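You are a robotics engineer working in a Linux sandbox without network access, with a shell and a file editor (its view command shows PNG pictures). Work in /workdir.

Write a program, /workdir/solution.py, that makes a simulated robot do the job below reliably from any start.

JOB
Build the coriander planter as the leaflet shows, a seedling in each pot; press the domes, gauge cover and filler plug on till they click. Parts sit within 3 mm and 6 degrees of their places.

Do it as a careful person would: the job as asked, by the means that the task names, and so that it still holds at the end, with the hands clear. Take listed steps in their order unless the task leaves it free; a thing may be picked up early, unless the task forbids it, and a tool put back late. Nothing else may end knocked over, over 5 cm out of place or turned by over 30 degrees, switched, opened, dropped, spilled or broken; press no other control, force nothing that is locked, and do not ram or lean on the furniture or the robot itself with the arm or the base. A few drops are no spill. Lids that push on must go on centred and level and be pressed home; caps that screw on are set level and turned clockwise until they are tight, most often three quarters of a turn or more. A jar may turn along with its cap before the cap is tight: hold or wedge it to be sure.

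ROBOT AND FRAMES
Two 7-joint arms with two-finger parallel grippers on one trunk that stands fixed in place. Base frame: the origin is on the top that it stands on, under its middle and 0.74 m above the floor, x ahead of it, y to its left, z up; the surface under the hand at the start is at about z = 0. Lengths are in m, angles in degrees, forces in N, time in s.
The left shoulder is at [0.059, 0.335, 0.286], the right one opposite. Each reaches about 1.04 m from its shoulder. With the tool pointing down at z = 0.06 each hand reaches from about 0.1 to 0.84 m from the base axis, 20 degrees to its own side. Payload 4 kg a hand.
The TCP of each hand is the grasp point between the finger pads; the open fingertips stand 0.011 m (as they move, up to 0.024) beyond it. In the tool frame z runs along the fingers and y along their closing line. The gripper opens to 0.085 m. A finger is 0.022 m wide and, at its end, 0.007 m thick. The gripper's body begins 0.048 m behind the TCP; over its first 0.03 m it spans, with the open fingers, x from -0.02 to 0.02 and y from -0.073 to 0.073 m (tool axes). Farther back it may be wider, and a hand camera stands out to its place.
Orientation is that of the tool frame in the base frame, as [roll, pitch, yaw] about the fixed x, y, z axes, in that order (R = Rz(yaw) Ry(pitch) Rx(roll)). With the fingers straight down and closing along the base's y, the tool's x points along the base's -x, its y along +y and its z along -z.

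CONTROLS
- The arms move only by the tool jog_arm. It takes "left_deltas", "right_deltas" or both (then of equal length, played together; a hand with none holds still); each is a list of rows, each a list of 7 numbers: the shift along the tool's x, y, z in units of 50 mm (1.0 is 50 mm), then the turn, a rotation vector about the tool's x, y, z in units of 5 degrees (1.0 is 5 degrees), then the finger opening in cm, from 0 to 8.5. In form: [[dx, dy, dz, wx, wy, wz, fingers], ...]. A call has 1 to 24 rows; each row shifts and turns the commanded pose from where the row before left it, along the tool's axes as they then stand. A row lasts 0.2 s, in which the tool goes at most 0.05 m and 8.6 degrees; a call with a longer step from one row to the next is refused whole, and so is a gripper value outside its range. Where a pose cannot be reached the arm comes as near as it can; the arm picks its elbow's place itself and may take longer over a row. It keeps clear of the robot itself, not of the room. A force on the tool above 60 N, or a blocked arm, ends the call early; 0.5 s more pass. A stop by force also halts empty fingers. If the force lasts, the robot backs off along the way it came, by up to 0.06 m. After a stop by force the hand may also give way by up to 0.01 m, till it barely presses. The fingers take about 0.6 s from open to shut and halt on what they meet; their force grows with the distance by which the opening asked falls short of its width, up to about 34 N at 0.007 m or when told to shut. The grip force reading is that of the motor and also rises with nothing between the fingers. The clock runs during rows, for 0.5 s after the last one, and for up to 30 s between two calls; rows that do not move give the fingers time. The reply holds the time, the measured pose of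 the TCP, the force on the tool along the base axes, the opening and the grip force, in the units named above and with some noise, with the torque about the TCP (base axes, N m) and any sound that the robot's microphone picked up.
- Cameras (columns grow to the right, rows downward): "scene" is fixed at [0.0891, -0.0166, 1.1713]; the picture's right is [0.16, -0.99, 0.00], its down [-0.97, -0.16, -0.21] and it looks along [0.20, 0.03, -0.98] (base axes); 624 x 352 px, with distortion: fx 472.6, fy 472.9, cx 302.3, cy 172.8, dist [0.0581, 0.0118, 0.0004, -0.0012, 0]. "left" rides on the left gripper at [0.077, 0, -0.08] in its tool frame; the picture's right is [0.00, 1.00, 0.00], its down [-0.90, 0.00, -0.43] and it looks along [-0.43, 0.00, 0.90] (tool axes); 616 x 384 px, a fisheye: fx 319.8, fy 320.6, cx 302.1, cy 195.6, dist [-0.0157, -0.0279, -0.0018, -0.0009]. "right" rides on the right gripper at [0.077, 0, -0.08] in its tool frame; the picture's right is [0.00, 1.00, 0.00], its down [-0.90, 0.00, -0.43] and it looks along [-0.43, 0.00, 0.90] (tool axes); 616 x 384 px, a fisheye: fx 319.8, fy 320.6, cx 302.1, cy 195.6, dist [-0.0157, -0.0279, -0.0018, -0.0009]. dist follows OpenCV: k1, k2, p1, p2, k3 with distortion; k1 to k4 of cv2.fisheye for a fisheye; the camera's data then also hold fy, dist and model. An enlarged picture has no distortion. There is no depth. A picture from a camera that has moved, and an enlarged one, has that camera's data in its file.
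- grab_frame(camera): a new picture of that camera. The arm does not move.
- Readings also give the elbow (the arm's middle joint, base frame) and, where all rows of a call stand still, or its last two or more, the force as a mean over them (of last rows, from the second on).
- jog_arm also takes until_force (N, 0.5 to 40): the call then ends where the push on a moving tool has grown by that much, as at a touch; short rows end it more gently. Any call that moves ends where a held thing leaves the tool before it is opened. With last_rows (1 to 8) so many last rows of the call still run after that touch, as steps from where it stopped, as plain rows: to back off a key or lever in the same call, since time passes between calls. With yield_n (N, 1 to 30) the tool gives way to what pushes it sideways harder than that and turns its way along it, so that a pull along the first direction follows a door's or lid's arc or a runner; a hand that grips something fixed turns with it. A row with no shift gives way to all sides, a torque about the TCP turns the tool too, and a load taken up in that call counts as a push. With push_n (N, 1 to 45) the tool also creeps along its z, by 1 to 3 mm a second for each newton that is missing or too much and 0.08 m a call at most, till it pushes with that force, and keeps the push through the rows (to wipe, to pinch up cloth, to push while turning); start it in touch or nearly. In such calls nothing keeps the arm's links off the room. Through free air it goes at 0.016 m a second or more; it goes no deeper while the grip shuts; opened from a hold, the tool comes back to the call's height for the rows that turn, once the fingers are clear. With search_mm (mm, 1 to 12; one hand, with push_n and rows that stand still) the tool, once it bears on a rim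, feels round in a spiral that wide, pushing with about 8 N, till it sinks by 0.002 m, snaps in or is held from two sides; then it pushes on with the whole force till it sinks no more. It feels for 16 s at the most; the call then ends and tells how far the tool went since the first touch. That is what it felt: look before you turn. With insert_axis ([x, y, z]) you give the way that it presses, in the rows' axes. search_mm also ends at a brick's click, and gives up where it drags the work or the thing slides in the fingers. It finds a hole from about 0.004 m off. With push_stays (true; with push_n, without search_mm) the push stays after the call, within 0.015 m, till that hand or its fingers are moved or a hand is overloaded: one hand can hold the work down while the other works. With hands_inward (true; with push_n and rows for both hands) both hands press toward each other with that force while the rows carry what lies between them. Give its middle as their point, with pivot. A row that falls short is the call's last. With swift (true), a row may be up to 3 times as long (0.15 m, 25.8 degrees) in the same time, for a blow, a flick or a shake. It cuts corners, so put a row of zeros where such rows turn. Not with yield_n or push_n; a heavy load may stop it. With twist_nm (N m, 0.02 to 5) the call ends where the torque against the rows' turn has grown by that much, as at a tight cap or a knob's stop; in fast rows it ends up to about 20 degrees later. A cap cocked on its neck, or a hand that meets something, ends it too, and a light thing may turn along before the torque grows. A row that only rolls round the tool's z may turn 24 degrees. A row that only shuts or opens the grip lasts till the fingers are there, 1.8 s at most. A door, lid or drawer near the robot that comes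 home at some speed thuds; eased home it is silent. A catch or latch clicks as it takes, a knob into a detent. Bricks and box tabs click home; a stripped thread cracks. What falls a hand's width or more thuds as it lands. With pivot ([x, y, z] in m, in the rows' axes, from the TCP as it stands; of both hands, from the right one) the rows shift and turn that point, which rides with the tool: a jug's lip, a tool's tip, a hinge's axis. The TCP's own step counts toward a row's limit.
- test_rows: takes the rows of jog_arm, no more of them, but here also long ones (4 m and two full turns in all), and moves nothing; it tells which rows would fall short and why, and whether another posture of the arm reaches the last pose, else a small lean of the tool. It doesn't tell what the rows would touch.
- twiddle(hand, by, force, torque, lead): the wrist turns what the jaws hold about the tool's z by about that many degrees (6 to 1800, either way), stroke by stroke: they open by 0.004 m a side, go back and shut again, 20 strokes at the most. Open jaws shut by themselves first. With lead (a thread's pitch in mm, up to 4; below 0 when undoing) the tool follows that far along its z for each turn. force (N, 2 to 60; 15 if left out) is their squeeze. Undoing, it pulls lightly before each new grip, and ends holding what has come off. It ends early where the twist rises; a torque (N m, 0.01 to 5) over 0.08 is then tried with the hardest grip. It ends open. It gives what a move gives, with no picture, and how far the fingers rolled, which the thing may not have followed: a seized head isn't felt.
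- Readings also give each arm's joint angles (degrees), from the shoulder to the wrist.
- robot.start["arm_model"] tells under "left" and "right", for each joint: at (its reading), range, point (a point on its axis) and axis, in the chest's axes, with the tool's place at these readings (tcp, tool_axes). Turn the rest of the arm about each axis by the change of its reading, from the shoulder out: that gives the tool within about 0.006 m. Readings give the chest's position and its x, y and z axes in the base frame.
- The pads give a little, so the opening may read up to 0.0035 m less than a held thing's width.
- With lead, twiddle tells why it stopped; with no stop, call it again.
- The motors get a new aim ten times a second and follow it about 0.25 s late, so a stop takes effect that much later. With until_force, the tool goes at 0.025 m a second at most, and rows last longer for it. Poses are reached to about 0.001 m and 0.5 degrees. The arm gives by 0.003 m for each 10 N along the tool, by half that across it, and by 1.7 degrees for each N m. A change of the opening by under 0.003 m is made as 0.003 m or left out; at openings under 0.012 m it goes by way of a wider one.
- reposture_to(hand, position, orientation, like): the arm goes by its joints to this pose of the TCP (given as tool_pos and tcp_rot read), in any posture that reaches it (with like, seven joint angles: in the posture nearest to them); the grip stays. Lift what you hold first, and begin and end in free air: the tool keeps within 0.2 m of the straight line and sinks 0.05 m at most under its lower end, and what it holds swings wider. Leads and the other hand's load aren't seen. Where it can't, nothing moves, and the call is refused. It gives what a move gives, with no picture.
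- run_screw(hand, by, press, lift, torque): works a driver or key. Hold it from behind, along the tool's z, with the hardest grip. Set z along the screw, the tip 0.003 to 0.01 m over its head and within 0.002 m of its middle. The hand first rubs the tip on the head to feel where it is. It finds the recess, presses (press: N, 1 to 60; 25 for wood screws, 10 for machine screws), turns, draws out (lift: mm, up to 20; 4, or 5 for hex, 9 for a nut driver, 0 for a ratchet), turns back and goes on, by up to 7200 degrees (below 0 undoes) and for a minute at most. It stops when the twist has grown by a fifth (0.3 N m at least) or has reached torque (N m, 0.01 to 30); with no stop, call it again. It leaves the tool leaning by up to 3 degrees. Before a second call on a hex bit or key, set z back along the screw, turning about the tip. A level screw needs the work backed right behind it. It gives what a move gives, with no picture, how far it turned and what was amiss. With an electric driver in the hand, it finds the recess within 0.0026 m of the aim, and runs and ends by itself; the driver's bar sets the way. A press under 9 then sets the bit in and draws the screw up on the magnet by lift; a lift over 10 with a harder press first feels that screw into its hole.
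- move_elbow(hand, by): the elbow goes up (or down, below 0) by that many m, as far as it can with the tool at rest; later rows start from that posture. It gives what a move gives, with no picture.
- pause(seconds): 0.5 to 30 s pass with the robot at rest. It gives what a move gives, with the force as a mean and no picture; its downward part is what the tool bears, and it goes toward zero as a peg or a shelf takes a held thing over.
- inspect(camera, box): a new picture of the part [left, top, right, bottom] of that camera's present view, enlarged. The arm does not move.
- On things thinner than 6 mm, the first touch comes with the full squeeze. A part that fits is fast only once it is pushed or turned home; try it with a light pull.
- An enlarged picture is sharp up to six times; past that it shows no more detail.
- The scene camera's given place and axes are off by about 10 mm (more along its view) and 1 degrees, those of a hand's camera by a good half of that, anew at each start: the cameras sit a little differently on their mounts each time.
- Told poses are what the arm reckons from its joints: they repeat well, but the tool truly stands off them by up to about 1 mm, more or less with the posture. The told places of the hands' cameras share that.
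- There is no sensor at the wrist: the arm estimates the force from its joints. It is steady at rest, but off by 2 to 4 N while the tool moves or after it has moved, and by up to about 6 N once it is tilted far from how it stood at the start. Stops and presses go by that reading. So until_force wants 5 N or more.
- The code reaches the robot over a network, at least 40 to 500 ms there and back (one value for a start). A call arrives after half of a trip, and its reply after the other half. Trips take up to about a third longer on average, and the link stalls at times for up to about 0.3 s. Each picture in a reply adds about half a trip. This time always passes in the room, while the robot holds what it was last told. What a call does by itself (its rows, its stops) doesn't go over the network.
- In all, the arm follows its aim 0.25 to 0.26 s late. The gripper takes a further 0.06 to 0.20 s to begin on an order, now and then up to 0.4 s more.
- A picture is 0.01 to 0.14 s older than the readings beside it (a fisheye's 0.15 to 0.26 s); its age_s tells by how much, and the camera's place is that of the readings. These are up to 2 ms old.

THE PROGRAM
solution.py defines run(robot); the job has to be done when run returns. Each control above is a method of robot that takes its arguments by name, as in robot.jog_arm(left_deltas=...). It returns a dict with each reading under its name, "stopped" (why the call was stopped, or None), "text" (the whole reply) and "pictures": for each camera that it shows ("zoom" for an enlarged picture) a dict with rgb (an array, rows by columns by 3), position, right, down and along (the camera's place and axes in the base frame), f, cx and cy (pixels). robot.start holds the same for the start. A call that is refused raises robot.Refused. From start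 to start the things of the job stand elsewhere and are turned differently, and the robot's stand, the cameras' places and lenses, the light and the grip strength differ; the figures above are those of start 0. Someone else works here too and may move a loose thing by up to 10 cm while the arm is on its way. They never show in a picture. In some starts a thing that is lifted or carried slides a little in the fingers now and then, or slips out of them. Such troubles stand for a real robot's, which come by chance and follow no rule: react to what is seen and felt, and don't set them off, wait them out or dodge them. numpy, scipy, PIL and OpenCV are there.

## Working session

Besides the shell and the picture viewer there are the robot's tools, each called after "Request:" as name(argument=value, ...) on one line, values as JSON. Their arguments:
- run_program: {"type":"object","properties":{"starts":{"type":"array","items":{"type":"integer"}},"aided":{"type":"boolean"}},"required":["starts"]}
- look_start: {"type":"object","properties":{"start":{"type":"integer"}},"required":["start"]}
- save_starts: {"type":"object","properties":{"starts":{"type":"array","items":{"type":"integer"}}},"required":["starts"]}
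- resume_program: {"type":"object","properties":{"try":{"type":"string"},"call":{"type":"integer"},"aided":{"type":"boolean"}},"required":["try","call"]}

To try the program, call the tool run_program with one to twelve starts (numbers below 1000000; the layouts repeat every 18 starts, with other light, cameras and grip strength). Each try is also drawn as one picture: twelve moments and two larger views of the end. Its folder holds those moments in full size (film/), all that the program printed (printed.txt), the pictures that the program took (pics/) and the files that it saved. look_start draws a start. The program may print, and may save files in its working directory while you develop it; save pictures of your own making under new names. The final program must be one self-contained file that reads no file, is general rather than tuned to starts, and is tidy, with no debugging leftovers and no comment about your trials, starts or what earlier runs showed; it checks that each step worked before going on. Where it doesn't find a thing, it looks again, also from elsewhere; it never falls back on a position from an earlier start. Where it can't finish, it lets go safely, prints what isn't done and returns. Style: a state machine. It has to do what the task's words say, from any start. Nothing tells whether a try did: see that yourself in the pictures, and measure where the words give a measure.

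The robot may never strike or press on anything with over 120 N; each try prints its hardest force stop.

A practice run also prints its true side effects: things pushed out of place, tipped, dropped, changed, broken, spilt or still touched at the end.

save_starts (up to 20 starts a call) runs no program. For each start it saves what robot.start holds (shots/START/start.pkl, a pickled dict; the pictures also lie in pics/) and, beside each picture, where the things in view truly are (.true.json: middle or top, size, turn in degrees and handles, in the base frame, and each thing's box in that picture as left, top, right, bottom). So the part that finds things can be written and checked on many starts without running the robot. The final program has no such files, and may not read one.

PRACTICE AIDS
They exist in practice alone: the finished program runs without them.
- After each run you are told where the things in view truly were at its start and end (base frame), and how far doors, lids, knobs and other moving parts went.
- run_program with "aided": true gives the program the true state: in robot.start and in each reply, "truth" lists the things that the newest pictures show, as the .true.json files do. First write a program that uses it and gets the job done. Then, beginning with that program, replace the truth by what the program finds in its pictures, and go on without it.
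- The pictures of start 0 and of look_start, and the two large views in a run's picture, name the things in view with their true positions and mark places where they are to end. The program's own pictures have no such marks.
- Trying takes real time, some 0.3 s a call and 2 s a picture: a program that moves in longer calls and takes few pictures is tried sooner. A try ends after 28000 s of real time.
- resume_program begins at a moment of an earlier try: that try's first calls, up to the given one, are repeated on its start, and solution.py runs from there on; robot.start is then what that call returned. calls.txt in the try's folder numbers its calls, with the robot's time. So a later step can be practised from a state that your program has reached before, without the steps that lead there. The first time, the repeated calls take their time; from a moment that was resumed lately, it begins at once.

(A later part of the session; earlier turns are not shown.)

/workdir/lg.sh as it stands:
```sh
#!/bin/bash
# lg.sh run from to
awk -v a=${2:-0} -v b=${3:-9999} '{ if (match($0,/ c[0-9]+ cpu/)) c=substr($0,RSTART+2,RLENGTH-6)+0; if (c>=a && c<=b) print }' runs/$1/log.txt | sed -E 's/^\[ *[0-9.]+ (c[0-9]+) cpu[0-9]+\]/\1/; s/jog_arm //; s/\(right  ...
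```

Request:
run_program(starts=[118,103,96,95,106,92,90,91,93,94,97,99])

```text
start 118: the program ran to its end; ended at 1531 s after 675 calls; force stops 0; side effects: none; picture: runs/023_start118/film.png
truly, at the start (base frame, m): planter deck middle [0.401, -0.059, 0.028], turned 81.0 degrees; clay wick middle [0.34, -0.282, 0.03], turned 141.0 degrees; plant pot middle [0.081, 0.082, 0.023], turned 84.0 degrees; coriander seedling middle [0.07, 0.249, 0.018], turned 73.0 degrees; clay wick middle [0.228, -0.392, 0.03], turned 115.0 degrees; plant pot middle [0.251, 0.227, 0.038], turned 85.0 degrees; coriander seedling middle [0.313, 0.317, 0.059], turned -179.0 degrees; clay wick middle [0.498, -0.492, 0.018], turned 12.0 degrees; plant pot middle [0.226, 0.141, 0.038], turned -25.0 degrees; coriander seedling middle [0.391, 0.354, 0.047], turned -81.0 degrees; clay wick middle [0.151, -0.468, 0.03], turned 92.0 degrees; plant pot middle [0.442, 0.199, 0.038], turned 27.0 degrees; coriander seedling middle [0.152, 0.176, 0.059], turned -94.0 degrees; gauge float middle [0.22, -0.47, 0.067], turned -90.0 degrees; plant dome middle [0.309, -0.606, 0.026], turned -101.0 degrees; plant dome middle [0.008, -0.159, 0.026], turned -178.0 degrees
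truly, at the end (base frame, m): planter deck middle [0.24, -0.084, 0.09], turned -90.0 degrees; clay wick middle [0.239, -0.025, 0.036], turned -136.0 degrees; plant pot middle [0.24, -0.156, 0.077], turned -8.0 degrees; coriander seedling middle [0.07, 0.249, 0.018], turned 73.0 degrees; clay wick middle [0.241, -0.157, 0.036], turned 56.0 degrees; plant pot middle [0.241, -0.09, 0.077], turned 97.0 degrees; coriander seedling middle [0.24, -0.024, 0.102], turned 107.0 degrees; clay wick middle [0.239, 0.042, 0.036], turned 127.0 degrees; plant pot middle [0.241, -0.024, 0.077], turned -47.0 degrees; coriander seedling middle [0.241, 0.041, 0.102], turned -76.0 degrees; plant pot middle [0.24, 0.042, 0.077], turned -57.0 degrees; coriander seedling middle [0.242, -0.09, 0.102], turned 171.0 degrees; plant dome middle [0.309, -0.606, 0.026], turned -101.0 degrees; plant dome middle [0.008, -0.159, 0.026], turned -178.0 degrees; plant dome middle [0.251, -0.325, 0.038], turned 25.0 degrees; plant dome middle [0.471, -0.348, 0.038], turned -120.0 degrees
choose: no seedling can be taken
reach: the left arm finds no way to the seedling
choose: no seedling can be taken
choose: no seedling can be taken
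choose: no seedling can be taken
choose: no seedling can be taken
choose: no seedling can be taken
choose: no seedling can be taken
choose: no seedling can be taken
choose: no seedling can be taken
choose: no seedling can be taken
choose: no seedling can be taken
choose: no seedling can be taken
choose: no seedling can be taken
choose: no seedling can be taken
choose: no seedling can be taken
Not fitted: seedling, dome, dome, dome, dome

start 103: the program ran to its end; ended at 1715 s after 776 calls; force stops 0; side effects: none; picture: runs/023_start103/film.png
truly, at the start (base frame, m): planter deck middle [0.455, -0.135, 0.028], turned -90.0 degrees; clay wick middle [0.54, -0.378, 0.018], turned 128.0 degrees; plant pot middle [0.131, 0.059, 0.023], turned -95.0 degrees; coriander seedling middle [0.112, 0.194, 0.018], turned -88.0 degrees; clay wick middle [0.418, -0.457, 0.03], turned -108.0 degrees; plant pot middle [0.25, 0.262, 0.038], turned -23.0 degrees; coriander seedling middle [0.549, 0.238, 0.047], turned -84.0 degrees; clay wick middle [0.464, -0.333, 0.03], turned 176.0 degrees; plant pot middle [0.437, 0.322, 0.023], turned -40.0 degrees; coriander seedling middle [0.497, 0.358, 0.018], turned -178.0 degrees; clay wick middle [0.526, -0.428, 0.03], turned 148.0 degrees; plant pot middle [0.484, 0.125, 0.038], turned -90.0 degrees; coriander seedling middle [0.179, 0.302, 0.047], turned 101.0 degrees; gauge float middle [0.27, -0.52, 0.067], turned -90.0 degrees; plant dome middle [0.097, -0.128, 0.026], turned 160.0 degrees; plant dome middle [0.32, -0.404, 0.038], turned -14.0 degrees
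truly, at the end (base frame, m): planter deck middle [0.29, -0.136, 0.09], turned -90.0 degrees; clay wick middle [0.291, -0.207, 0.036], turned 158.0 degrees; plant pot middle [0.289, -0.143, 0.077], turned -150.0 degrees; coriander seedling middle [0.292, -0.206, 0.102], turned -47.0 degrees; clay wick middle [0.291, -0.141, 0.036], turned -35.0 degrees; plant pot middle [0.29, -0.075, 0.077], turned -87.0 degrees; coriander seedling middle [0.29, -0.01, 0.102], turned -139.0 degrees; clay wick middle [0.29, -0.008, 0.036], turned -145.0 degrees; plant pot middle [0.291, -0.206, 0.077], turned 111.0 degrees; coriander seedling middle [0.288, -0.144, 0.102], turned -156.0 degrees; clay wick middle [0.291, -0.075, 0.036], turned -130.0 degrees; plant pot middle [0.291, -0.01, 0.077], turned -138.0 degrees; coriander seedling middle [0.29, -0.076, 0.102], turned -3.0 degrees; gauge float middle [0.315, -0.27, 0.073], turned -13.0 degrees; plant dome middle [0.291, -0.206, 0.13], turned -180.0 degrees; plant dome middle [0.291, -0.01, 0.13], turned 82.0 degrees
grasp: the gauge cover is not where it was seen
The planter is built.

start 96: the program ran to its end; ended at 1514 s after 778 calls; force stops 0; side effects: none; picture: runs/023_start96/film.png
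truly, at the start (base frame, m): planter deck middle [0.455, -0.085, 0.028], turned -90.0 degrees; clay wick middle [0.171, -0.438, 0.018], turned -39.0 degrees; plant pot middle [0.27, 0.169, 0.038], turned -66.0 degrees; coriander seedling middle [0.142, 0.26, 0.018], turned -54.0 degrees; clay wick middle [0.549, -0.319, 0.018], turned 83.0 degrees; plant pot middle [0.476, 0.263, 0.038], turned -92.0 degrees; coriander seedling middle [0.449, 0.405, 0.018], turned -7.0 degrees; clay wick middle [0.221, -0.467, 0.03], turned 90.0 degrees; plant pot middle [0.156, -0.076, 0.023], turned -47.0 degrees; coriander seedling middle [0.261, 0.397, 0.018], turned -2.0 degrees; clay wick middle [0.233, -0.279, 0.03], turned -50.0 degrees; plant pot middle [0.486, 0.154, 0.038], turned -90.0 degrees; coriander seedling middle [0.387, 0.351, 0.047], turned -154.0 degrees; gauge float middle [0.27, -0.47, 0.067], turned -90.0 degrees; plant dome middle [0.096, -0.14, 0.026], turned 14.0 degrees; plant dome middle [0.305, -0.297, 0.038], turned -5.0 degrees
truly, at the end (base frame, m): planter deck middle [0.29, -0.084, 0.09], turned -90.0 degrees; clay wick middle [0.29, -0.09, 0.036], turned 162.0 degrees; plant pot middle [0.289, -0.089, 0.077], turned -94.0 degrees; coriander seedling middle [0.291, -0.155, 0.102], turned 55.0 degrees; clay wick middle [0.29, 0.042, 0.036], turned 137.0 degrees; plant pot middle [0.289, -0.023, 0.077], turned -120.0 degrees; coriander seedling middle [0.289, -0.09, 0.102], turned 49.0 degrees; clay wick middle [0.29, -0.156, 0.036], turned 1.0 degrees; plant pot middle [0.291, -0.155, 0.077], turned -28.0 degrees; coriander seedling middle [0.289, -0.024, 0.102], turned 153.0 degrees; plant pot middle [0.289, 0.042, 0.077], turned -120.0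 degrees; coriander seedling middle [0.289, 0.041, 0.102], turned 119.0 degrees; gauge float middle [0.314, -0.22, 0.073], turned -9.0 degrees; plant dome middle [0.289, -0.089, 0.13], turned -61.0 degrees; plant dome middle [0.289, 0.042, 0.13], turned -122.0 degrees; plant dome middle [0.291, -0.155, 0.13], turned 82.0 degrees
reset: the right arm took another posture than planned
The planter is built.

start 95: the program ran to its end; ended at 1876 s after 848 calls; force stops 0; side effects: none; picture: runs/023_start95/film.png
truly, at the start (base frame, m): planter deck middle [0.455, 0.015, 0.028], turned -90.0 degrees; clay wick middle [0.268, -0.25, 0.03], turned 36.0 degrees; plant pot middle [0.137, 0.357, 0.023], turned -84.0 degrees; coriander seedling middle [0.128, 0.185, 0.018], turned 91.0 degrees; clay wick middle [0.172, -0.044, 0.006], turned 90.0 degrees; plant pot middle [0.424, 0.491, 0.023], turned -3.0 degrees; coriander seedling middle [0.462, 0.36, 0.059], turned 52.0 degrees; clay wick middle [0.248, -0.22, 0.03], turned -139.0 degrees; plant pot middle [0.379, 0.306, 0.038], turned 160.0 degrees; coriander seedling middle [0.347, 0.38, 0.059], turned 180.0 degrees; clay wick middle [0.297, -0.339, 0.03], turned 75.0 degrees; plant pot middle [0.275, 0.369, 0.038], turned 92.0 degrees; coriander seedling middle [0.481, 0.216, 0.059], turned -177.0 degrees; gauge float middle [0.27, -0.37, 0.067], turned -90.0 degrees; plant dome middle [0.443, -0.248, 0.038], turned 103.0 degrees; plant dome middle [0.148, -0.33, 0.026], turned -160.0 degrees
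truly, at the end (base frame, m): planter deck middle [0.29, 0.015, 0.09], turned -90.0 degrees; clay wick middle [0.291, 0.075, 0.036], turned 42.0 degrees; plant pot middle [0.289, -0.058, 0.077], turned -156.0 degrees; coriander seedling middle [0.29, -0.059, 0.102], turned -35.0 degrees; clay wick middle [0.291, -0.057, 0.036], turned 131.0 degrees; plant pot middle [0.291, 0.076, 0.077], turned -78.0 degrees; coriander seedling middle [0.292, 0.078, 0.102], turned 1.0 degrees; clay wick middle [0.291, 0.141, 0.036], turned -139.0 degrees; plant pot middle [0.291, 0.139, 0.077], turned 110.0 degrees; coriander seedling middle [0.291, 0.009, 0.102], turned 133.0 degrees; clay wick middle [0.29, 0.009, 0.036], turned 125.0 degrees; plant pot middle [0.29, 0.007, 0.077], turned 76.0 degrees; coriander seedling middle [0.292, 0.14, 0.102], turned 149.0 degrees; gauge float middle [0.315, -0.121, 0.073], turned -1.0 degrees; plant dome middle [0.291, 0.139, 0.13], turned -138.0 degrees; plant dome middle [0.289, -0.058, 0.13], turned 94.0 degrees
The planter is built.

start 106: the program ran to its end; ended at 1775 s after 821 calls; force stops 0; side effects: none; picture: runs/023_start106/film.png
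truly, at the start (base frame, m): planter deck middle [0.455, 0.015, 0.028], turned -90.0 degrees; clay wick middle [0.346, -0.418, 0.018], turned -180.0 degrees; plant pot middle [0.129, 0.265, 0.023], turned 62.0 degrees; coriander seedling middle [0.195, 0.129, 0.059], turned 102.0 degrees; clay wick middle [0.206, -0.344, 0.03], turned -130.0 degrees; plant pot middle [0.318, 0.275, 0.038], turned -90.0 degrees; coriander seedling middle [0.505, 0.347, 0.059], turned -1.0 degrees; clay wick middle [0.353, -0.319, 0.03], turned 172.0 degrees; plant pot middle [0.488, 0.256, 0.038], turned -89.0 degrees; coriander seedling middle [0.265, 0.497, 0.018], turned -173.0 degrees; clay wick middle [0.452, -0.185, 0.03], turned -29.0 degrees; plant pot middle [0.39, 0.364, 0.038], turned -178.0 degrees; coriander seedling middle [0.124, 0.417, 0.018], turned 87.0 degrees; gauge float middle [0.27, -0.37, 0.067], turned -90.0 degrees; plant dome middle [0.515, -0.527, 0.026], turned 129.0 degrees; plant dome middle [0.07, -0.233, 0.026], turned 172.0 degrees
truly, at the end (base frame, m): planter deck middle [0.29, 0.015, 0.09], turned -90.0 degrees; clay wick middle [0.29, 0.009, 0.036], turned -93.0 degrees; plant pot middle [0.291, -0.057, 0.077], turned 93.0 degrees; coriander seedling middle [0.29, 0.074, 0.102], turned 60.0 degrees; clay wick middle [0.29, -0.057, 0.036], turned -78.0 degrees; plant pot middle [0.291, 0.008, 0.077], turned -121.0 degrees; coriander seedling middle [0.29, 0.141, 0.102], turned -48.0 degrees; clay wick middle [0.29, 0.076, 0.036], turned -133.0 degrees; plant pot middle [0.291, 0.139, 0.077], turned -109.0 degrees; coriander seedling middle [0.292, 0.008, 0.102], turned -25.0 degrees; clay wick middle [0.29, 0.141, 0.036], turned 0.0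 degrees; plant pot middle [0.29, 0.074, 0.077], turned 127.0 degrees; coriander seedling middle [0.292, -0.056, 0.102], turned -175.0 degrees; gauge float middle [0.314, -0.121, 0.073], turned -1.0 degrees; plant dome middle [0.291, 0.139, 0.13], turned -173.0 degrees; plant dome middle [0.291, -0.057, 0.13], turned -120.0 degrees
The planter is built.

start 92: the program ran to its end; ended at 1851 s after 855 calls; force stops 0; side effects: none; picture: runs/023_start92/film.png
truly, at the start (base frame, m): planter deck middle [0.405, -0.035, 0.028], turned -90.0 degrees; clay wick middle [0.296, -0.289, 0.03], turned 11.0 degrees; plant pot middle [0.08, 0.231, 0.023], turned -116.0 degrees; coriander seedling middle [0.235, 0.236, 0.059], turned -127.0 degrees; clay wick middle [0.251, -0.399, 0.03], turned -24.0 degrees; plant pot middle [0.463, 0.448, 0.023], turned -4.0 degrees; coriander seedling middle [0.227, 0.312, 0.059], turned -76.0 degrees; clay wick middle [0.306, -0.332, 0.03], turned -90.0 degrees; plant pot middle [0.351, 0.225, 0.038], turned -90.0 degrees; coriander seedling middle [0.277, 0.18, 0.059], turned 176.0 degrees; clay wick middle [0.293, -0.37, 0.03], turned -34.0 degrees; plant pot middle [0.472, 0.238, 0.038], turned -167.0 degrees; coriander seedling middle [0.386, 0.384, 0.059], turned -33.0 degrees; gauge float middle [0.22, -0.42, 0.067], turned -90.0 degrees; plant dome middle [0.229, -0.277, 0.038], turned 134.0 degrees; plant dome middle [0.089, -0.469, 0.026], turned -152.0 degrees
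truly, at the end (base frame, m): planter deck middle [0.24, -0.035, 0.09], turned -90.0 degrees; clay wick middle [0.241, 0.025, 0.036], turned -8.0 degrees; plant pot middle [0.24, -0.106, 0.077], turned -110.0 degrees; coriander seedling middle [0.238, -0.042, 0.102], turned -150.0 degrees; clay wick middle [0.241, -0.041, 0.036], turned 163.0 degrees; plant pot middle [0.238, -0.042, 0.077], turned -122.0 degrees; coriander seedling middle [0.241, -0.108, 0.102], turned -146.0 degrees; clay wick middle [0.241, 0.091, 0.036], turned 127.0 degrees; plant pot middle [0.239, 0.024, 0.077], turned -137.0 degrees; coriander seedling middle [0.238, 0.023, 0.102], turned 137.0 degrees; clay wick middle [0.241, -0.107, 0.036], turned 153.0 degrees; plant pot middle [0.24, 0.091, 0.077], turned 134.0 degrees; coriander seedling middle [0.24, 0.089, 0.102], turned -122.0 degrees; gauge float middle [0.265, -0.171, 0.073], turned 0.0 degrees; plant dome middle [0.24, 0.091, 0.13], turned -148.0 degrees; plant dome middle [0.238, -0.042, 0.13], turned -95.0 degrees
grasp: the left hand lost its part
The planter is built.

start 90: the program ran to its end; ended at 1583 s after 745 calls; force stops 0; side effects: none; picture: runs/023_start90/film.png
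truly, at the start (base frame, m): planter deck middle [0.439, 0.048, 0.028], turned 98.0 degrees; clay wick middle [0.226, -0.239, 0.03], turned 12.0 degrees; plant pot middle [0.194, 0.265, 0.038], turned -1.0 degrees; coriander seedling middle [0.378, 0.454, 0.047], turned -69.0 degrees; clay wick middle [0.329, -0.269, 0.03], turned 135.0 degrees; plant pot middle [0.309, 0.496, 0.023], turned 143.0 degrees; coriander seedling middle [0.322, 0.309, 0.059], turned -42.0 degrees; clay wick middle [0.371, -0.239, 0.03], turned -15.0 degrees; plant pot middle [0.478, 0.295, 0.038], turned -30.0 degrees; coriander seedling middle [0.21, 0.356, 0.059], turned -150.0 degrees; clay wick middle [0.425, -0.226, 0.03], turned 179.0 degrees; plant pot middle [0.471, 0.493, 0.023], turned -179.0 degrees; coriander seedling middle [0.386, 0.341, 0.059], turned 99.0 degrees; gauge float middle [0.27, -0.37, 0.067], turned -90.0 degrees; plant dome middle [0.212, -0.425, 0.033], turned 35.0 degrees; plant dome middle [0.197, -0.299, 0.038], turned -167.0 degrees
truly, at the end (base frame, m): planter deck middle [0.29, 0.015, 0.09], turned -90.0 degrees; clay wick middle [0.291, -0.058, 0.036], turned 34.0 degrees; plant pot middle [0.289, 0.075, 0.077], turned -88.0 degrees; coriander seedling middle [0.292, 0.14, 0.102], turned -141.0 degrees; clay wick middle [0.29, 0.009, 0.036], turned -169.0 degrees; plant pot middle [0.29, 0.008, 0.077], turned 63.0 degrees; coriander seedling middle [0.289, 0.009, 0.102], turned -94.0 degrees; clay wick middle [0.29, 0.141, 0.036], turned 69.0 degrees; plant pot middle [0.291, 0.141, 0.077], turned -90.0 degrees; coriander seedling middle [0.289, -0.058, 0.102], turned -180.0 degrees; clay wick middle [0.29, 0.075, 0.036], turned -117.0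 degrees; plant pot middle [0.289, -0.057, 0.077], turned -178.0 degrees; coriander seedling middle [0.289, 0.076, 0.102], turned 25.0 degrees; gauge float middle [0.315, -0.121, 0.073], turned -11.0 degrees; plant dome middle [0.289, -0.057, 0.13], turned -101.0 degrees; plant dome middle [0.289, 0.075, 0.13], turned 60.0 degrees
The planter is built.

start 91: the program ran to its end; ended at 1862 s after 868 calls; force stops 0; side effects: none; picture: runs/023_start91/film.png
truly, at the start (base frame, m): planter deck middle [0.418, 0.062, 0.028], turned -89.0 degrees; clay wick middle [0.179, -0.342, 0.018], turned 144.0 degrees; plant pot middle [0.144, 0.215, 0.023], turned -89.0 degrees; coriander seedling middle [0.238, 0.306, 0.059], turned -148.0 degrees; clay wick middle [0.226, -0.38, 0.03], turned 32.0 degrees; plant pot middle [0.496, 0.396, 0.038], turned 92.0 degrees; coriander seedling middle [0.287, 0.506, 0.018], turned 12.0 degrees; clay wick middle [0.308, -0.333, 0.03], turned 159.0 degrees; plant pot middle [0.17, 0.328, 0.026], turned 177.0 degrees; coriander seedling middle [0.518, 0.307, 0.059], turned -39.0 degrees; clay wick middle [0.372, -0.291, 0.03], turned 0.0 degrees; plant pot middle [0.439, 0.3, 0.038], turned -32.0 degrees; coriander seedling middle [0.366, 0.419, 0.059], turned 4.0 degrees; gauge float middle [0.27, -0.37, 0.067], turned -90.0 degrees; plant dome middle [0.216, -0.212, 0.038], turned -141.0 degrees; plant dome middle [0.313, -0.244, 0.038], turned -105.0 degrees
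truly, at the end (base frame, m): planter deck middle [0.29, 0.015, 0.09], turned -90.0 degrees; plant pot middle [0.289, -0.057, 0.077], turned -131.0 degrees; coriander seedling middle [0.292, 0.009, 0.102], turned 179.0 degrees; plant pot middle [0.291, 0.075, 0.077], turned 35.0 degrees; coriander seedling middle [0.289, -0.056, 0.102], turned -75.0 degrees; clay wick middle [0.29, 0.075, 0.036], turned -123.0 degrees; plant pot middle [0.292, 0.01, 0.077], turned 126.0 degrees; coriander seedling middle [0.288, 0.141, 0.102], turned -89.0 degrees; clay wick middle [0.29, 0.141, 0.036], turned 136.0 degrees; plant pot middle [0.29, 0.141, 0.077], turned -43.0 degrees; coriander seedling middle [0.289, 0.076, 0.102], turned -100.0 degrees; plant dome middle [0.289, -0.057, 0.13], turned -97.0 degrees; plant dome middle [0.292, 0.01, 0.13], turned 48.0 degrees; plant dome middle [0.29, 0.141, 0.13], turned -45.0 degrees; plant dome middle [0.291, 0.075, 0.13], turned -154.0 degrees; gauge cover middle [0.314, -0.121, 0.113], turned -111.0 degrees
grasp: the gauge cover is not where it was seen
The planter is built.

start 93: the program ran to its end; ended at 1899 s after 910 calls; force stops 0; side effects: none; picture: runs/023_start93/film.png
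truly, at the start (base frame, m): planter deck middle [0.455, 0.015, 0.028], turned -90.0 degrees; clay wick middle [0.385, -0.181, 0.03], turned 104.0 degrees; plant pot middle [0.313, 0.488, 0.023], turned 23.0 degrees; coriander seedling middle [0.175, 0.18, 0.047], turned -77.0 degrees; clay wick middle [0.173, -0.361, 0.018], turned 36.0 degrees; plant pot middle [0.278, 0.298, 0.038], turned 47.0 degrees; coriander seedling middle [0.459, 0.371, 0.059], turned -90.0 degrees; clay wick middle [0.356, -0.421, 0.018], turned -128.0 degrees; plant pot middle [0.391, 0.303, 0.038], turned -108.0 degrees; coriander seedling middle [0.129, 0.26, 0.018], turned -92.0 degrees; clay wick middle [0.377, -0.115, 0.03], turned 45.0 degrees; plant pot middle [0.484, 0.275, 0.038], turned -90.0 degrees; coriander seedling middle [0.592, 0.398, 0.018], turned -92.0 degrees; gauge float middle [0.27, -0.37, 0.067], turned -90.0 degrees; plant dome middle [0.447, -0.341, 0.038], turned 106.0 degrees; plant dome middle [0.174, -0.025, 0.035], turned 76.0 degrees
truly, at the end (base frame, m): planter deck middle [0.29, 0.014, 0.09], turned -90.0 degrees; clay wick middle [0.29, 0.074, 0.036], turned 158.0 degrees; plant pot middle [0.289, -0.059, 0.077], turned -82.0 degrees; coriander seedling middle [0.289, 0.074, 0.102], turned -115.0 degrees; clay wick middle [0.29, -0.057, 0.036], turned -81.0 degrees; plant pot middle [0.289, 0.008, 0.077], turned 57.0 degrees; coriander seedling middle [0.29, 0.14, 0.102], turned -146.0 degrees; clay wick middle [0.29, 0.14, 0.036], turned -1.0 degrees; plant pot middle [0.291, 0.073, 0.077], turned -136.0 degrees; coriander seedling middle [0.288, -0.059, 0.102], turned 6.0 degrees; clay wick middle [0.289, 0.009, 0.036], turned 83.0 degrees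; plant pot middle [0.291, 0.141, 0.077], turned -146.0 degrees; coriander seedling middle [0.289, 0.008, 0.102], turned 156.0 degrees; gauge float middle [0.314, -0.122, 0.073], turned -8.0 degrees; plant dome middle [0.289, 0.008, 0.13], turned 167.0 degrees; plant dome middle [0.289, -0.059, 0.13], turned -117.0 degrees
grasp: the hand met something on its way to the wick
grasp: the hand met something on its way to the wick
grasp: the hand met something on its way to the wick
reset: the spot for the wick is not free
grasp: the dome is out of reach this way
grasp: the dome is out of reach this way
insert: the dome does not go in
The planter is built.

start 94: the program ran to its end; ended at 1558 s after 736 calls; force stops 2, the hardest at 82 N; side effects: none; picture: runs/023_start94/film.png
truly, at the start (base frame, m): planter deck middle [0.455, -0.085, 0.028], turned -90.0 degrees; clay wick middle [0.305, -0.441, 0.03], turned 28.0 degrees; plant pot middle [0.422, 0.297, 0.038], turned 111.0 degrees; coriander seedling middle [0.339, 0.165, 0.059], turned 173.0 degrees; clay wick middle [0.203, -0.257, 0.03], turned 8.0 degrees; plant pot middle [0.146, 0.369, 0.023], turned -179.0 degrees; coriander seedling middle [0.125, 0.023, 0.018], turned 95.0 degrees; clay wick middle [0.377, -0.134, 0.03], turned 166.0 degrees; plant pot middle [0.331, 0.322, 0.038], turned -56.0 degrees; coriander seedling middle [0.504, 0.351, 0.047], turned -10.0 degrees; clay wick middle [0.295, -0.277, 0.03], turned 30.0 degrees; plant pot middle [0.406, 0.184, 0.038], turned -2.0 degrees; coriander seedling middle [0.512, 0.217, 0.059], turned -146.0 degrees; gauge float middle [0.27, -0.47, 0.067], turned -90.0 degrees; plant dome middle [0.188, -0.459, 0.038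], turned 80.0 degrees; plant dome middle [0.318, -0.335, 0.051], turned -90.0 degrees
truly, at the end (base frame, m): planter deck middle [0.29, -0.085, 0.09], turned -90.0 degrees; clay wick middle [0.291, -0.025, 0.036], turned 112.0 degrees; plant pot middle [0.292, -0.025, 0.077], turned 54.0 degrees; coriander seedling middle [0.291, -0.027, 0.102], turned 130.0 degrees; clay wick middle [0.29, -0.09, 0.036], turned 39.0 degrees; plant pot middle [0.291, -0.157, 0.077], turned -87.0 degrees; coriander seedling middle [0.292, -0.157, 0.102], turned 174.0 degrees; clay wick middle [0.291, 0.041, 0.036], turned -143.0 degrees; plant pot middle [0.289, -0.092, 0.077], turned -174.0 degrees; coriander seedling middle [0.291, 0.04, 0.102], turned -88.0 degrees; plant pot middle [0.292, 0.04, 0.077], turned -54.0 degrees; coriander seedling middle [0.29, -0.093, 0.102], turned -177.0 degrees; gauge float middle [0.315, -0.22, 0.073], turned -33.0 degrees; plant dome middle [0.291, -0.157, 0.13], turned -167.0 degrees; plant dome middle [0.292, -0.025, 0.13], turned -23.0 degrees; plant dome middle [0.289, -0.092, 0.13], turned 83.0 degrees
reach: the left arm finds no way to the wick
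reset: the left arm took another posture than planned
The planter is built.

start 97: the program ran to its end; ended at 1298 s after 633 calls; force stops 0; side effects: none; picture: runs/023_start97/film.png
truly, at the start (base frame, m): planter deck middle [0.424, -0.056, 0.028], turned 87.0 degrees; clay wick middle [0.261, -0.323, 0.03], turned 64.0 degrees; plant pot middle [0.226, 0.23, 0.038], turned -150.0 degrees; coriander seedling middle [0.354, 0.321, 0.059], turned 3.0 degrees; clay wick middle [0.509, -0.402, 0.03], turned 17.0 degrees; plant pot middle [0.293, 0.153, 0.038], turned -2.0 degrees; coriander seedling middle [0.46, 0.324, 0.059], turned -172.0 degrees; clay wick middle [0.303, -0.52, 0.018], turned 56.0 degrees; plant pot middle [0.289, 0.33, 0.038], turned 3.0 degrees; coriander seedling middle [0.405, 0.166, 0.059], turned -87.0 degrees; clay wick middle [0.499, -0.26, 0.03], turned 39.0 degrees; plant pot middle [0.418, 0.24, 0.038], turned -10.0 degrees; coriander seedling middle [0.515, 0.24, 0.059], turned 89.0 degrees; gauge float middle [0.27, -0.47, 0.067], turned -90.0 degrees; plant dome middle [0.145, -0.409, 0.026], turned 130.0 degrees; plant dome middle [0.318, -0.335, 0.051], turned -90.0 degrees
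truly, at the end (base frame, m): planter deck middle [0.29, -0.085, 0.09], turned -90.0 degrees; clay wick middle [0.291, -0.157, 0.036], turned 68.0 degrees; plant pot middle [0.289, -0.092, 0.077], turned 151.0 degrees; coriander seedling middle [0.289, -0.092, 0.102], turned -35.0 degrees; clay wick middle [0.29, -0.024, 0.036], turned 114.0 degrees; plant pot middle [0.29, -0.025, 0.077], turned -11.0 degrees; coriander seedling middle [0.291, -0.155, 0.102], turned 109.0 degrees; clay wick middle [0.291, -0.09, 0.036], turned -180.0 degrees; plant pot middle [0.291, -0.156, 0.077], turned -65.0 degrees; coriander seedling middle [0.291, -0.025, 0.102], turned -131.0 degrees; clay wick middle [0.29, 0.042, 0.036], turned 113.0 degrees; plant pot middle [0.291, 0.04, 0.077], turned -61.0 degrees; coriander seedling middle [0.292, 0.04, 0.102], turned 16.0 degrees; gauge float middle [0.314, -0.222, 0.073], turned -38.0 degrees; plant dome middle [0.289, -0.092, 0.13], turned 154.0 degrees; plant dome middle [0.291, 0.04, 0.13], turned -29.0 degrees
The planter is built.

start 99: the program ran to its end; ended at 1942 s after 847 calls; force stops 0; side effects: none; picture: runs/023_start99/film.png
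truly, at the start (base frame, m): planter deck middle [0.455, 0.015, 0.028], turned -90.0 degrees; clay wick middle [0.252, -0.182, 0.03], turned -103.0 degrees; plant pot middle [0.195, 0.234, 0.038], turned 27.0 degrees; coriander seedling middle [0.278, 0.363, 0.059], turned -26.0 degrees; clay wick middle [0.216, -0.261, 0.03], turned -4.0 degrees; plant pot middle [0.335, 0.484, 0.023], turned 140.0 degrees; coriander seedling middle [0.398, 0.371, 0.059], turned -103.0 degrees; clay wick middle [0.36, -0.412, 0.018], turned 101.0 degrees; plant pot middle [0.408, 0.263, 0.038], turned -60.0 degrees; coriander seedling middle [0.246, 0.431, 0.059], turned -97.0 degrees; clay wick middle [0.544, -0.374, 0.018], turned -22.0 degrees; plant pot middle [0.493, 0.497, 0.023], turned -173.0 degrees; coriander seedling middle [0.325, 0.262, 0.059], turned 63.0 degrees; gauge float middle [0.27, -0.37, 0.067], turned -90.0 degrees; plant dome middle [0.199, -0.379, 0.038], turned 12.0 degrees; plant dome middle [0.109, 0.007, 0.026], turned -26.0 degrees
truly, at the end (base frame, m): planter deck middle [0.29, 0.016, 0.09], turned -90.0 degrees; plant pot middle [0.291, 0.077, 0.077], turned -12.0 degrees; coriander seedling middle [0.291, 0.011, 0.102], turned -99.0 degrees; clay wick middle [0.291, 0.009, 0.036], turned 3.0 degrees; plant pot middle [0.291, 0.01, 0.077], turned -46.0 degrees; coriander seedling middle [0.289, 0.141, 0.102], turned -124.0 degrees; clay wick middle [0.291, 0.075, 0.036], turned -150.0 degrees; plant pot middle [0.289, 0.14, 0.077], turned -74.0 degrees; coriander seedling middle [0.291, -0.056, 0.102], turned 119.0 degrees; clay wick middle [0.29, 0.142, 0.036], turned 46.0 degrees; plant pot middle [0.291, -0.055, 0.077], turned 41.0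 degrees; coriander seedling middle [0.291, 0.078, 0.102], turned 11.0 degrees; gauge float middle [0.315, -0.121, 0.073], turned -12.0 degrees; plant dome middle [0.291, 0.01, 0.13], turned -115.0 degrees; plant dome middle [0.289, 0.14, 0.13], turned 6.0 degrees; plant dome middle [0.291, -0.055, 0.13], turned 48.0 degrees
search: the right arm took another posture than planned
The planter is built.
```

```bash
cd /workdir; grep "SETBACK\|leant\|move_elbow\|END" runs/023*/log.txt | grep -v "no seedling can" | sed 's/runs.023_start//; s/log.txt://' | cut -c1-260
```

```text
103/[   0.0 c1 cpu0]     move_elbow {'hand': 'right', 'by': 0.04} [347.4, -301.1, 355.9] F [-0.8, -1.2, -0.5] gap 0.0853 
103/[ 601.0 c262 cpu314] SETBACK grasp the gauge cover is not where it was seen
103/[1714.9 c774 cpu491] END setbacks 1
106/[1454.6 c666 cpu484]     move_elbow {'hand': 'right', 'by': 0.04} [450.5, -78.5, 64.7] F [-0.4, -0.9, -0.4] gap 0.0632 
106/[1774.8 c820 cpu527] END setbacks 0
118/[   0.0 c1 cpu0]     move_elbow {'hand': 'right', 'by': 0.04} [382.2, -385.5, 312.6] F [0.1, 0.9, 0.0] gap 0.0851 
118/[   3.6 c3 cpu0]     move_elbow {'hand': 'right', 'by': 0.04} [435.3, -396.0, 446.0] F [0.2, 2.2, -0.3] gap 0.0851 
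118/[1363.5 c582 cpu470] SETBACK reach the left arm finds no way to the seedling
118/[1530.7 c672 cpu509] END setbacks 16
90/[1582.5 c744 cpu484] END setbacks 0
91/[ 666.6 c322 cpu323] SETBACK grasp the gauge cover is not where it was seen
91/[1861.9 c864 cpu557] END setbacks 1
92/[ 965.9 c438 cpu393] SETBACK grasp the left hand lost its part
92/[1850.7 c855 cpu558] END setbacks 1
93/[ 284.7 c118 cpu243] SETBACK grasp the hand met something on its way to the wick
93/[ 330.8 c139 cpu253] SETBACK grasp the hand met something on its way to the wick
93/[ 377.9 c157 cpu266] SETBACK grasp the hand met something on its way to the wick
93/[ 497.0 c209 cpu295] SETBACK reset the spot for the wick is not free
93/[1663.4 c801 cpu504] SETBACK grasp the dome is out of reach this way
93/[1681.0 c811 cpu508] SETBACK grasp the dome is out of reach this way
93/[1833.5 c869 cpu525] SETBACK insert the dome does not go in
93/[1898.7 c904 cpu533] END setbacks 7
94/[ 283.3 c110 cpu239] SETBACK reach the left arm finds no way to the wick
94/[1150.5 c537 cpu437] SETBACK reset the left arm took another posture than planned
94/[1557.6 c730 cpu493] END setbacks 2
95/[1386.5 c615 cpu434]     move_elbow {'hand': 'right', 'by': 0.04} [452.5, -70.4, 229.6] F [1.5, 2.6, -1.4] gap 0.0514 
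95/[1876.0 c848 cpu490] END setbacks 0
96/[   0.0 c1 cpu1]     move_elbow {'hand': 'right', 'by': 0.04} [457.5, -293.0, 296.5] F [-0.7, -0.8, -0.1] gap 0.0852 
96/[   3.5 c3 cpu1]     move_elbow {'hand': 'right', 'by': 0.04} [477.6, -319.4, 392.9] F [-1.2, -0.8, -1.2] gap 0.0852 
96/[1175.1 c596 cpu423]     move_elbow {'hand': 'right', 'by': 0.04} [292.5, -314.0, 216.9] F [-0.7, -0.1, -0.5] gap 0.0852 
96/[1374.2 c701 cpu458] SETBACK reset the right arm took another posture than planned
96/[1514.0 c778 cpu479] END setbacks 1
97/[   0.0 c1 cpu1]     move_elbow {'hand': 'right', 'by': 0.04} [459.5, -289.9, 279.6] F [0.3, 0.8, -0.2] gap 0.0852 
97/[1045.6 c505 cpu414]     move_elbow {'hand': 'right', 'by': 0.04} [451.5, -206.7, 115.6] F [-1.4, 1.4, 0.7] gap 0.052 
97/[1298.4 c633 cpu452] END setbacks 0
99/[1673.2 c739 cpu470] SETBACK search the right arm took another posture than planned
99/[1941.7 c847 cpu512] END setbacks 1
```

```bash
cd /workdir && W=330 ./lg.sh 023_start94 528 545; echo; W=330 ./lg.sh 023_start96 695 704; echo; W=330 ./lg.sh 023_start99 733 742; grep -h "REFUSED" runs/023*/log.txt | wc -l; grep -c reposture_to runs/023*/calls.txt
```

```text
c529 {'until_force': 9} [447.9, 48.0, 39.4] F [0.1, -1.1, -0.1] gap 0.0515 
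c530 shut 33.3 30.0
c531 held seedling@[452, 23, 27] ax[-0.17, 0.98, 0.09] b0.77 gap 33.3 w 35.4 open 51.4 cost 4.0 tilt 40 slant 45 foot [-33.0, 0.0, 45.6] ax [ 0.707 -0. -0.707]
c531 RESET left 
c532 REFUSED reposture_to it found no way there; nothing moved {'position': [0.578, 0.056, 0.52], 'orientation': [108.015, 13.385, 67.228], 'like': [-34.21, 0.309, -61.839, 107.249, -100.418, -0.591, -3.527]} [[-128.0, -25.4, -123.2, 111.9, -69.0, 68.8, -62.2], [89.9, 10.8, 127.8, 57.3, 149.6, -71.6, -132.4]]
c533 reposture_to {'hand': 'left'} [526.6, 3.4, 450.3] F [-0.6, -0.9, 0.6] gap 0.0333 
c533 REFUSED reposture_to it found no way there; nothing moved {'position': [0.578, 0.056, 0.52], 'orientation': [108.015, 13.385, 67.228], 'like': [-34.21, 0.309, -61.839, 107.249, -100.418, -0.591, -3.527]} [[-80.6, -13.4, -91.0, 109.7, -85.4, 35.4, -32.8], [89.9, 10.8, 127.8, 57.3, 149.6, -71.6, -132.4]]
c534 reposture_to {'hand': 'left'} [549.6, 25.6, 520.6] F [-1.2, -1.4, 0.2] gap 0.0333 
c535 reposture_to {'hand': 'left'} [577.6, 55.4, 517.7] F [-0.3, -1.5, -1.9] gap 0.0333 
c535 REFUSED reposture_to it found no way there; nothing moved {'position': [0.443, 0.099, 0.25], 'orientation': [-180.0, -45.0, 40.0], 'like': [59.845, 25.912, 0.017, 102.567, -132.053, -69.766, 55.296]} [[-37.7, 0.6, -65.6, 107.4, -94.1, -0.8, -9.7], [89.9, 10.8, 127.8, 57.3, 149.6, -71.6, -132.4]]
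c535 REFUSED reposture_to it found no way there; nothing moved {'position': [0.582, 0.078, 0.366], 'orientation': [129.483, -10.552, 74.149], 'like': [11.073, 13.256, -32.791, 104.983, -113.077, -35.283, 22.798]} [[-37.7, 0.6, -65.6, 107.4, -94.1, -0.8, -9.7], [89.9, 10.8, 127.8, 57.3, 149.6, -71.6, -132.4]]
c536 reposture_to {'hand': 'left'} [589.8, 55.8, 536.6] F [1.7, -12.6, -11.5] gap 0.0333 stopped : the force on the tool passed its limit at 64 N (the readings are from after the stop)
c537 reposture_to {'hand': 'left'} [608.9, 180.9, 621.4] F [-13.8, 37.2, -9.6] gap 0.0333 stopped : the force on the tool passed its limit at 82 N (the readings are from after the stop)
c537 SETBACK reset the left arm took another posture than planned
c537 RECOVER left 
c538 RESET left 
c541 in hand foot [-32.4, 0.2, 46.0] ax [ 0.711 0. -0.703] b0.82 
c542 {'until_force': 7} [454.7, 112.4, 75.0] F [0.0, 1.3, -0.2] gap 0.0333 
c543 {'until_force': 5} [454.7, 113.5, 65.8] F [0.1, 0.0, 3.6] gap 0.0333 
c543 let go [449.4, 104.9, 10.4] rel seat [-261.2, 159.3, -43.1] 

c697 {'until_force': 9} [99.4, -122.9, 40.0] F [-1.0, -0.8, -1.4] gap 0.0692 
c698 shut 51.2 39.7
c699 held dome@[95, -141, 26] ax[-0.24, 0.97, -0.01] b0.75 gap 51.2 w 53.0 open 69.0 cost 5.3 tilt 45 slant 55 foot [34.3, -0.0, 44.3] ax [-0.819 0. -0.574]
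c699 RESET right 
c701 reposture_to {'hand': 'right'} [208.6, -50.1, 356.5] F [-1.1, -0.2, -0.2] gap 0.0512 
c701 SETBACK reset the right arm took another posture than planned
c701 RECOVER right 
c702 RESET right 
c704 in hand foot [36.4, 0.1, 44.7] ax [-0.824 -0.004 -0.566] b0.45 45 45 32 17 10

c736 CHOOSE right 
c736 SEARCH right 
c738 reposture_to {'hand': 'right'} [366.9, 43.9, 326.5] F [0.4, -1.4, 1.4] gap 0.0852 
c739 reposture_to {'hand': 'right'} [550.3, -317.8, 332.6] F [1.8, -0.6, -1.2] gap 0.0852 
c739 SETBACK search the right arm took another posture than planned
c739 RECOVER right 
c739 CHOOSE right 
c739 SEARCH right 
c741 reposture_to {'hand': 'right'} [298.9, -125.3, 328.3] F [1.7, -1.8, -1.1] gap 0.0852 
c742 reposture_to {'hand': 'right'} [-17.8, -249.4, 250.2] F [1.6, 0.2, -0.7] gap 0.0852 
23
runs/023_start103/calls.txt:9
runs/023_start106/calls.txt:6
runs/023_start118/calls.txt:13
runs/023_start90/calls.txt:9
runs/023_start91/calls.txt:39
runs/023_start92/calls.txt:10
runs/023_start93/calls.txt:22
runs/023_start94/calls.txt:15
runs/023_start95/calls.txt:2
runs/023_start96/calls.txt:2
runs/023_start97/calls.txt:4
runs/023_start99/calls.txt:13
```

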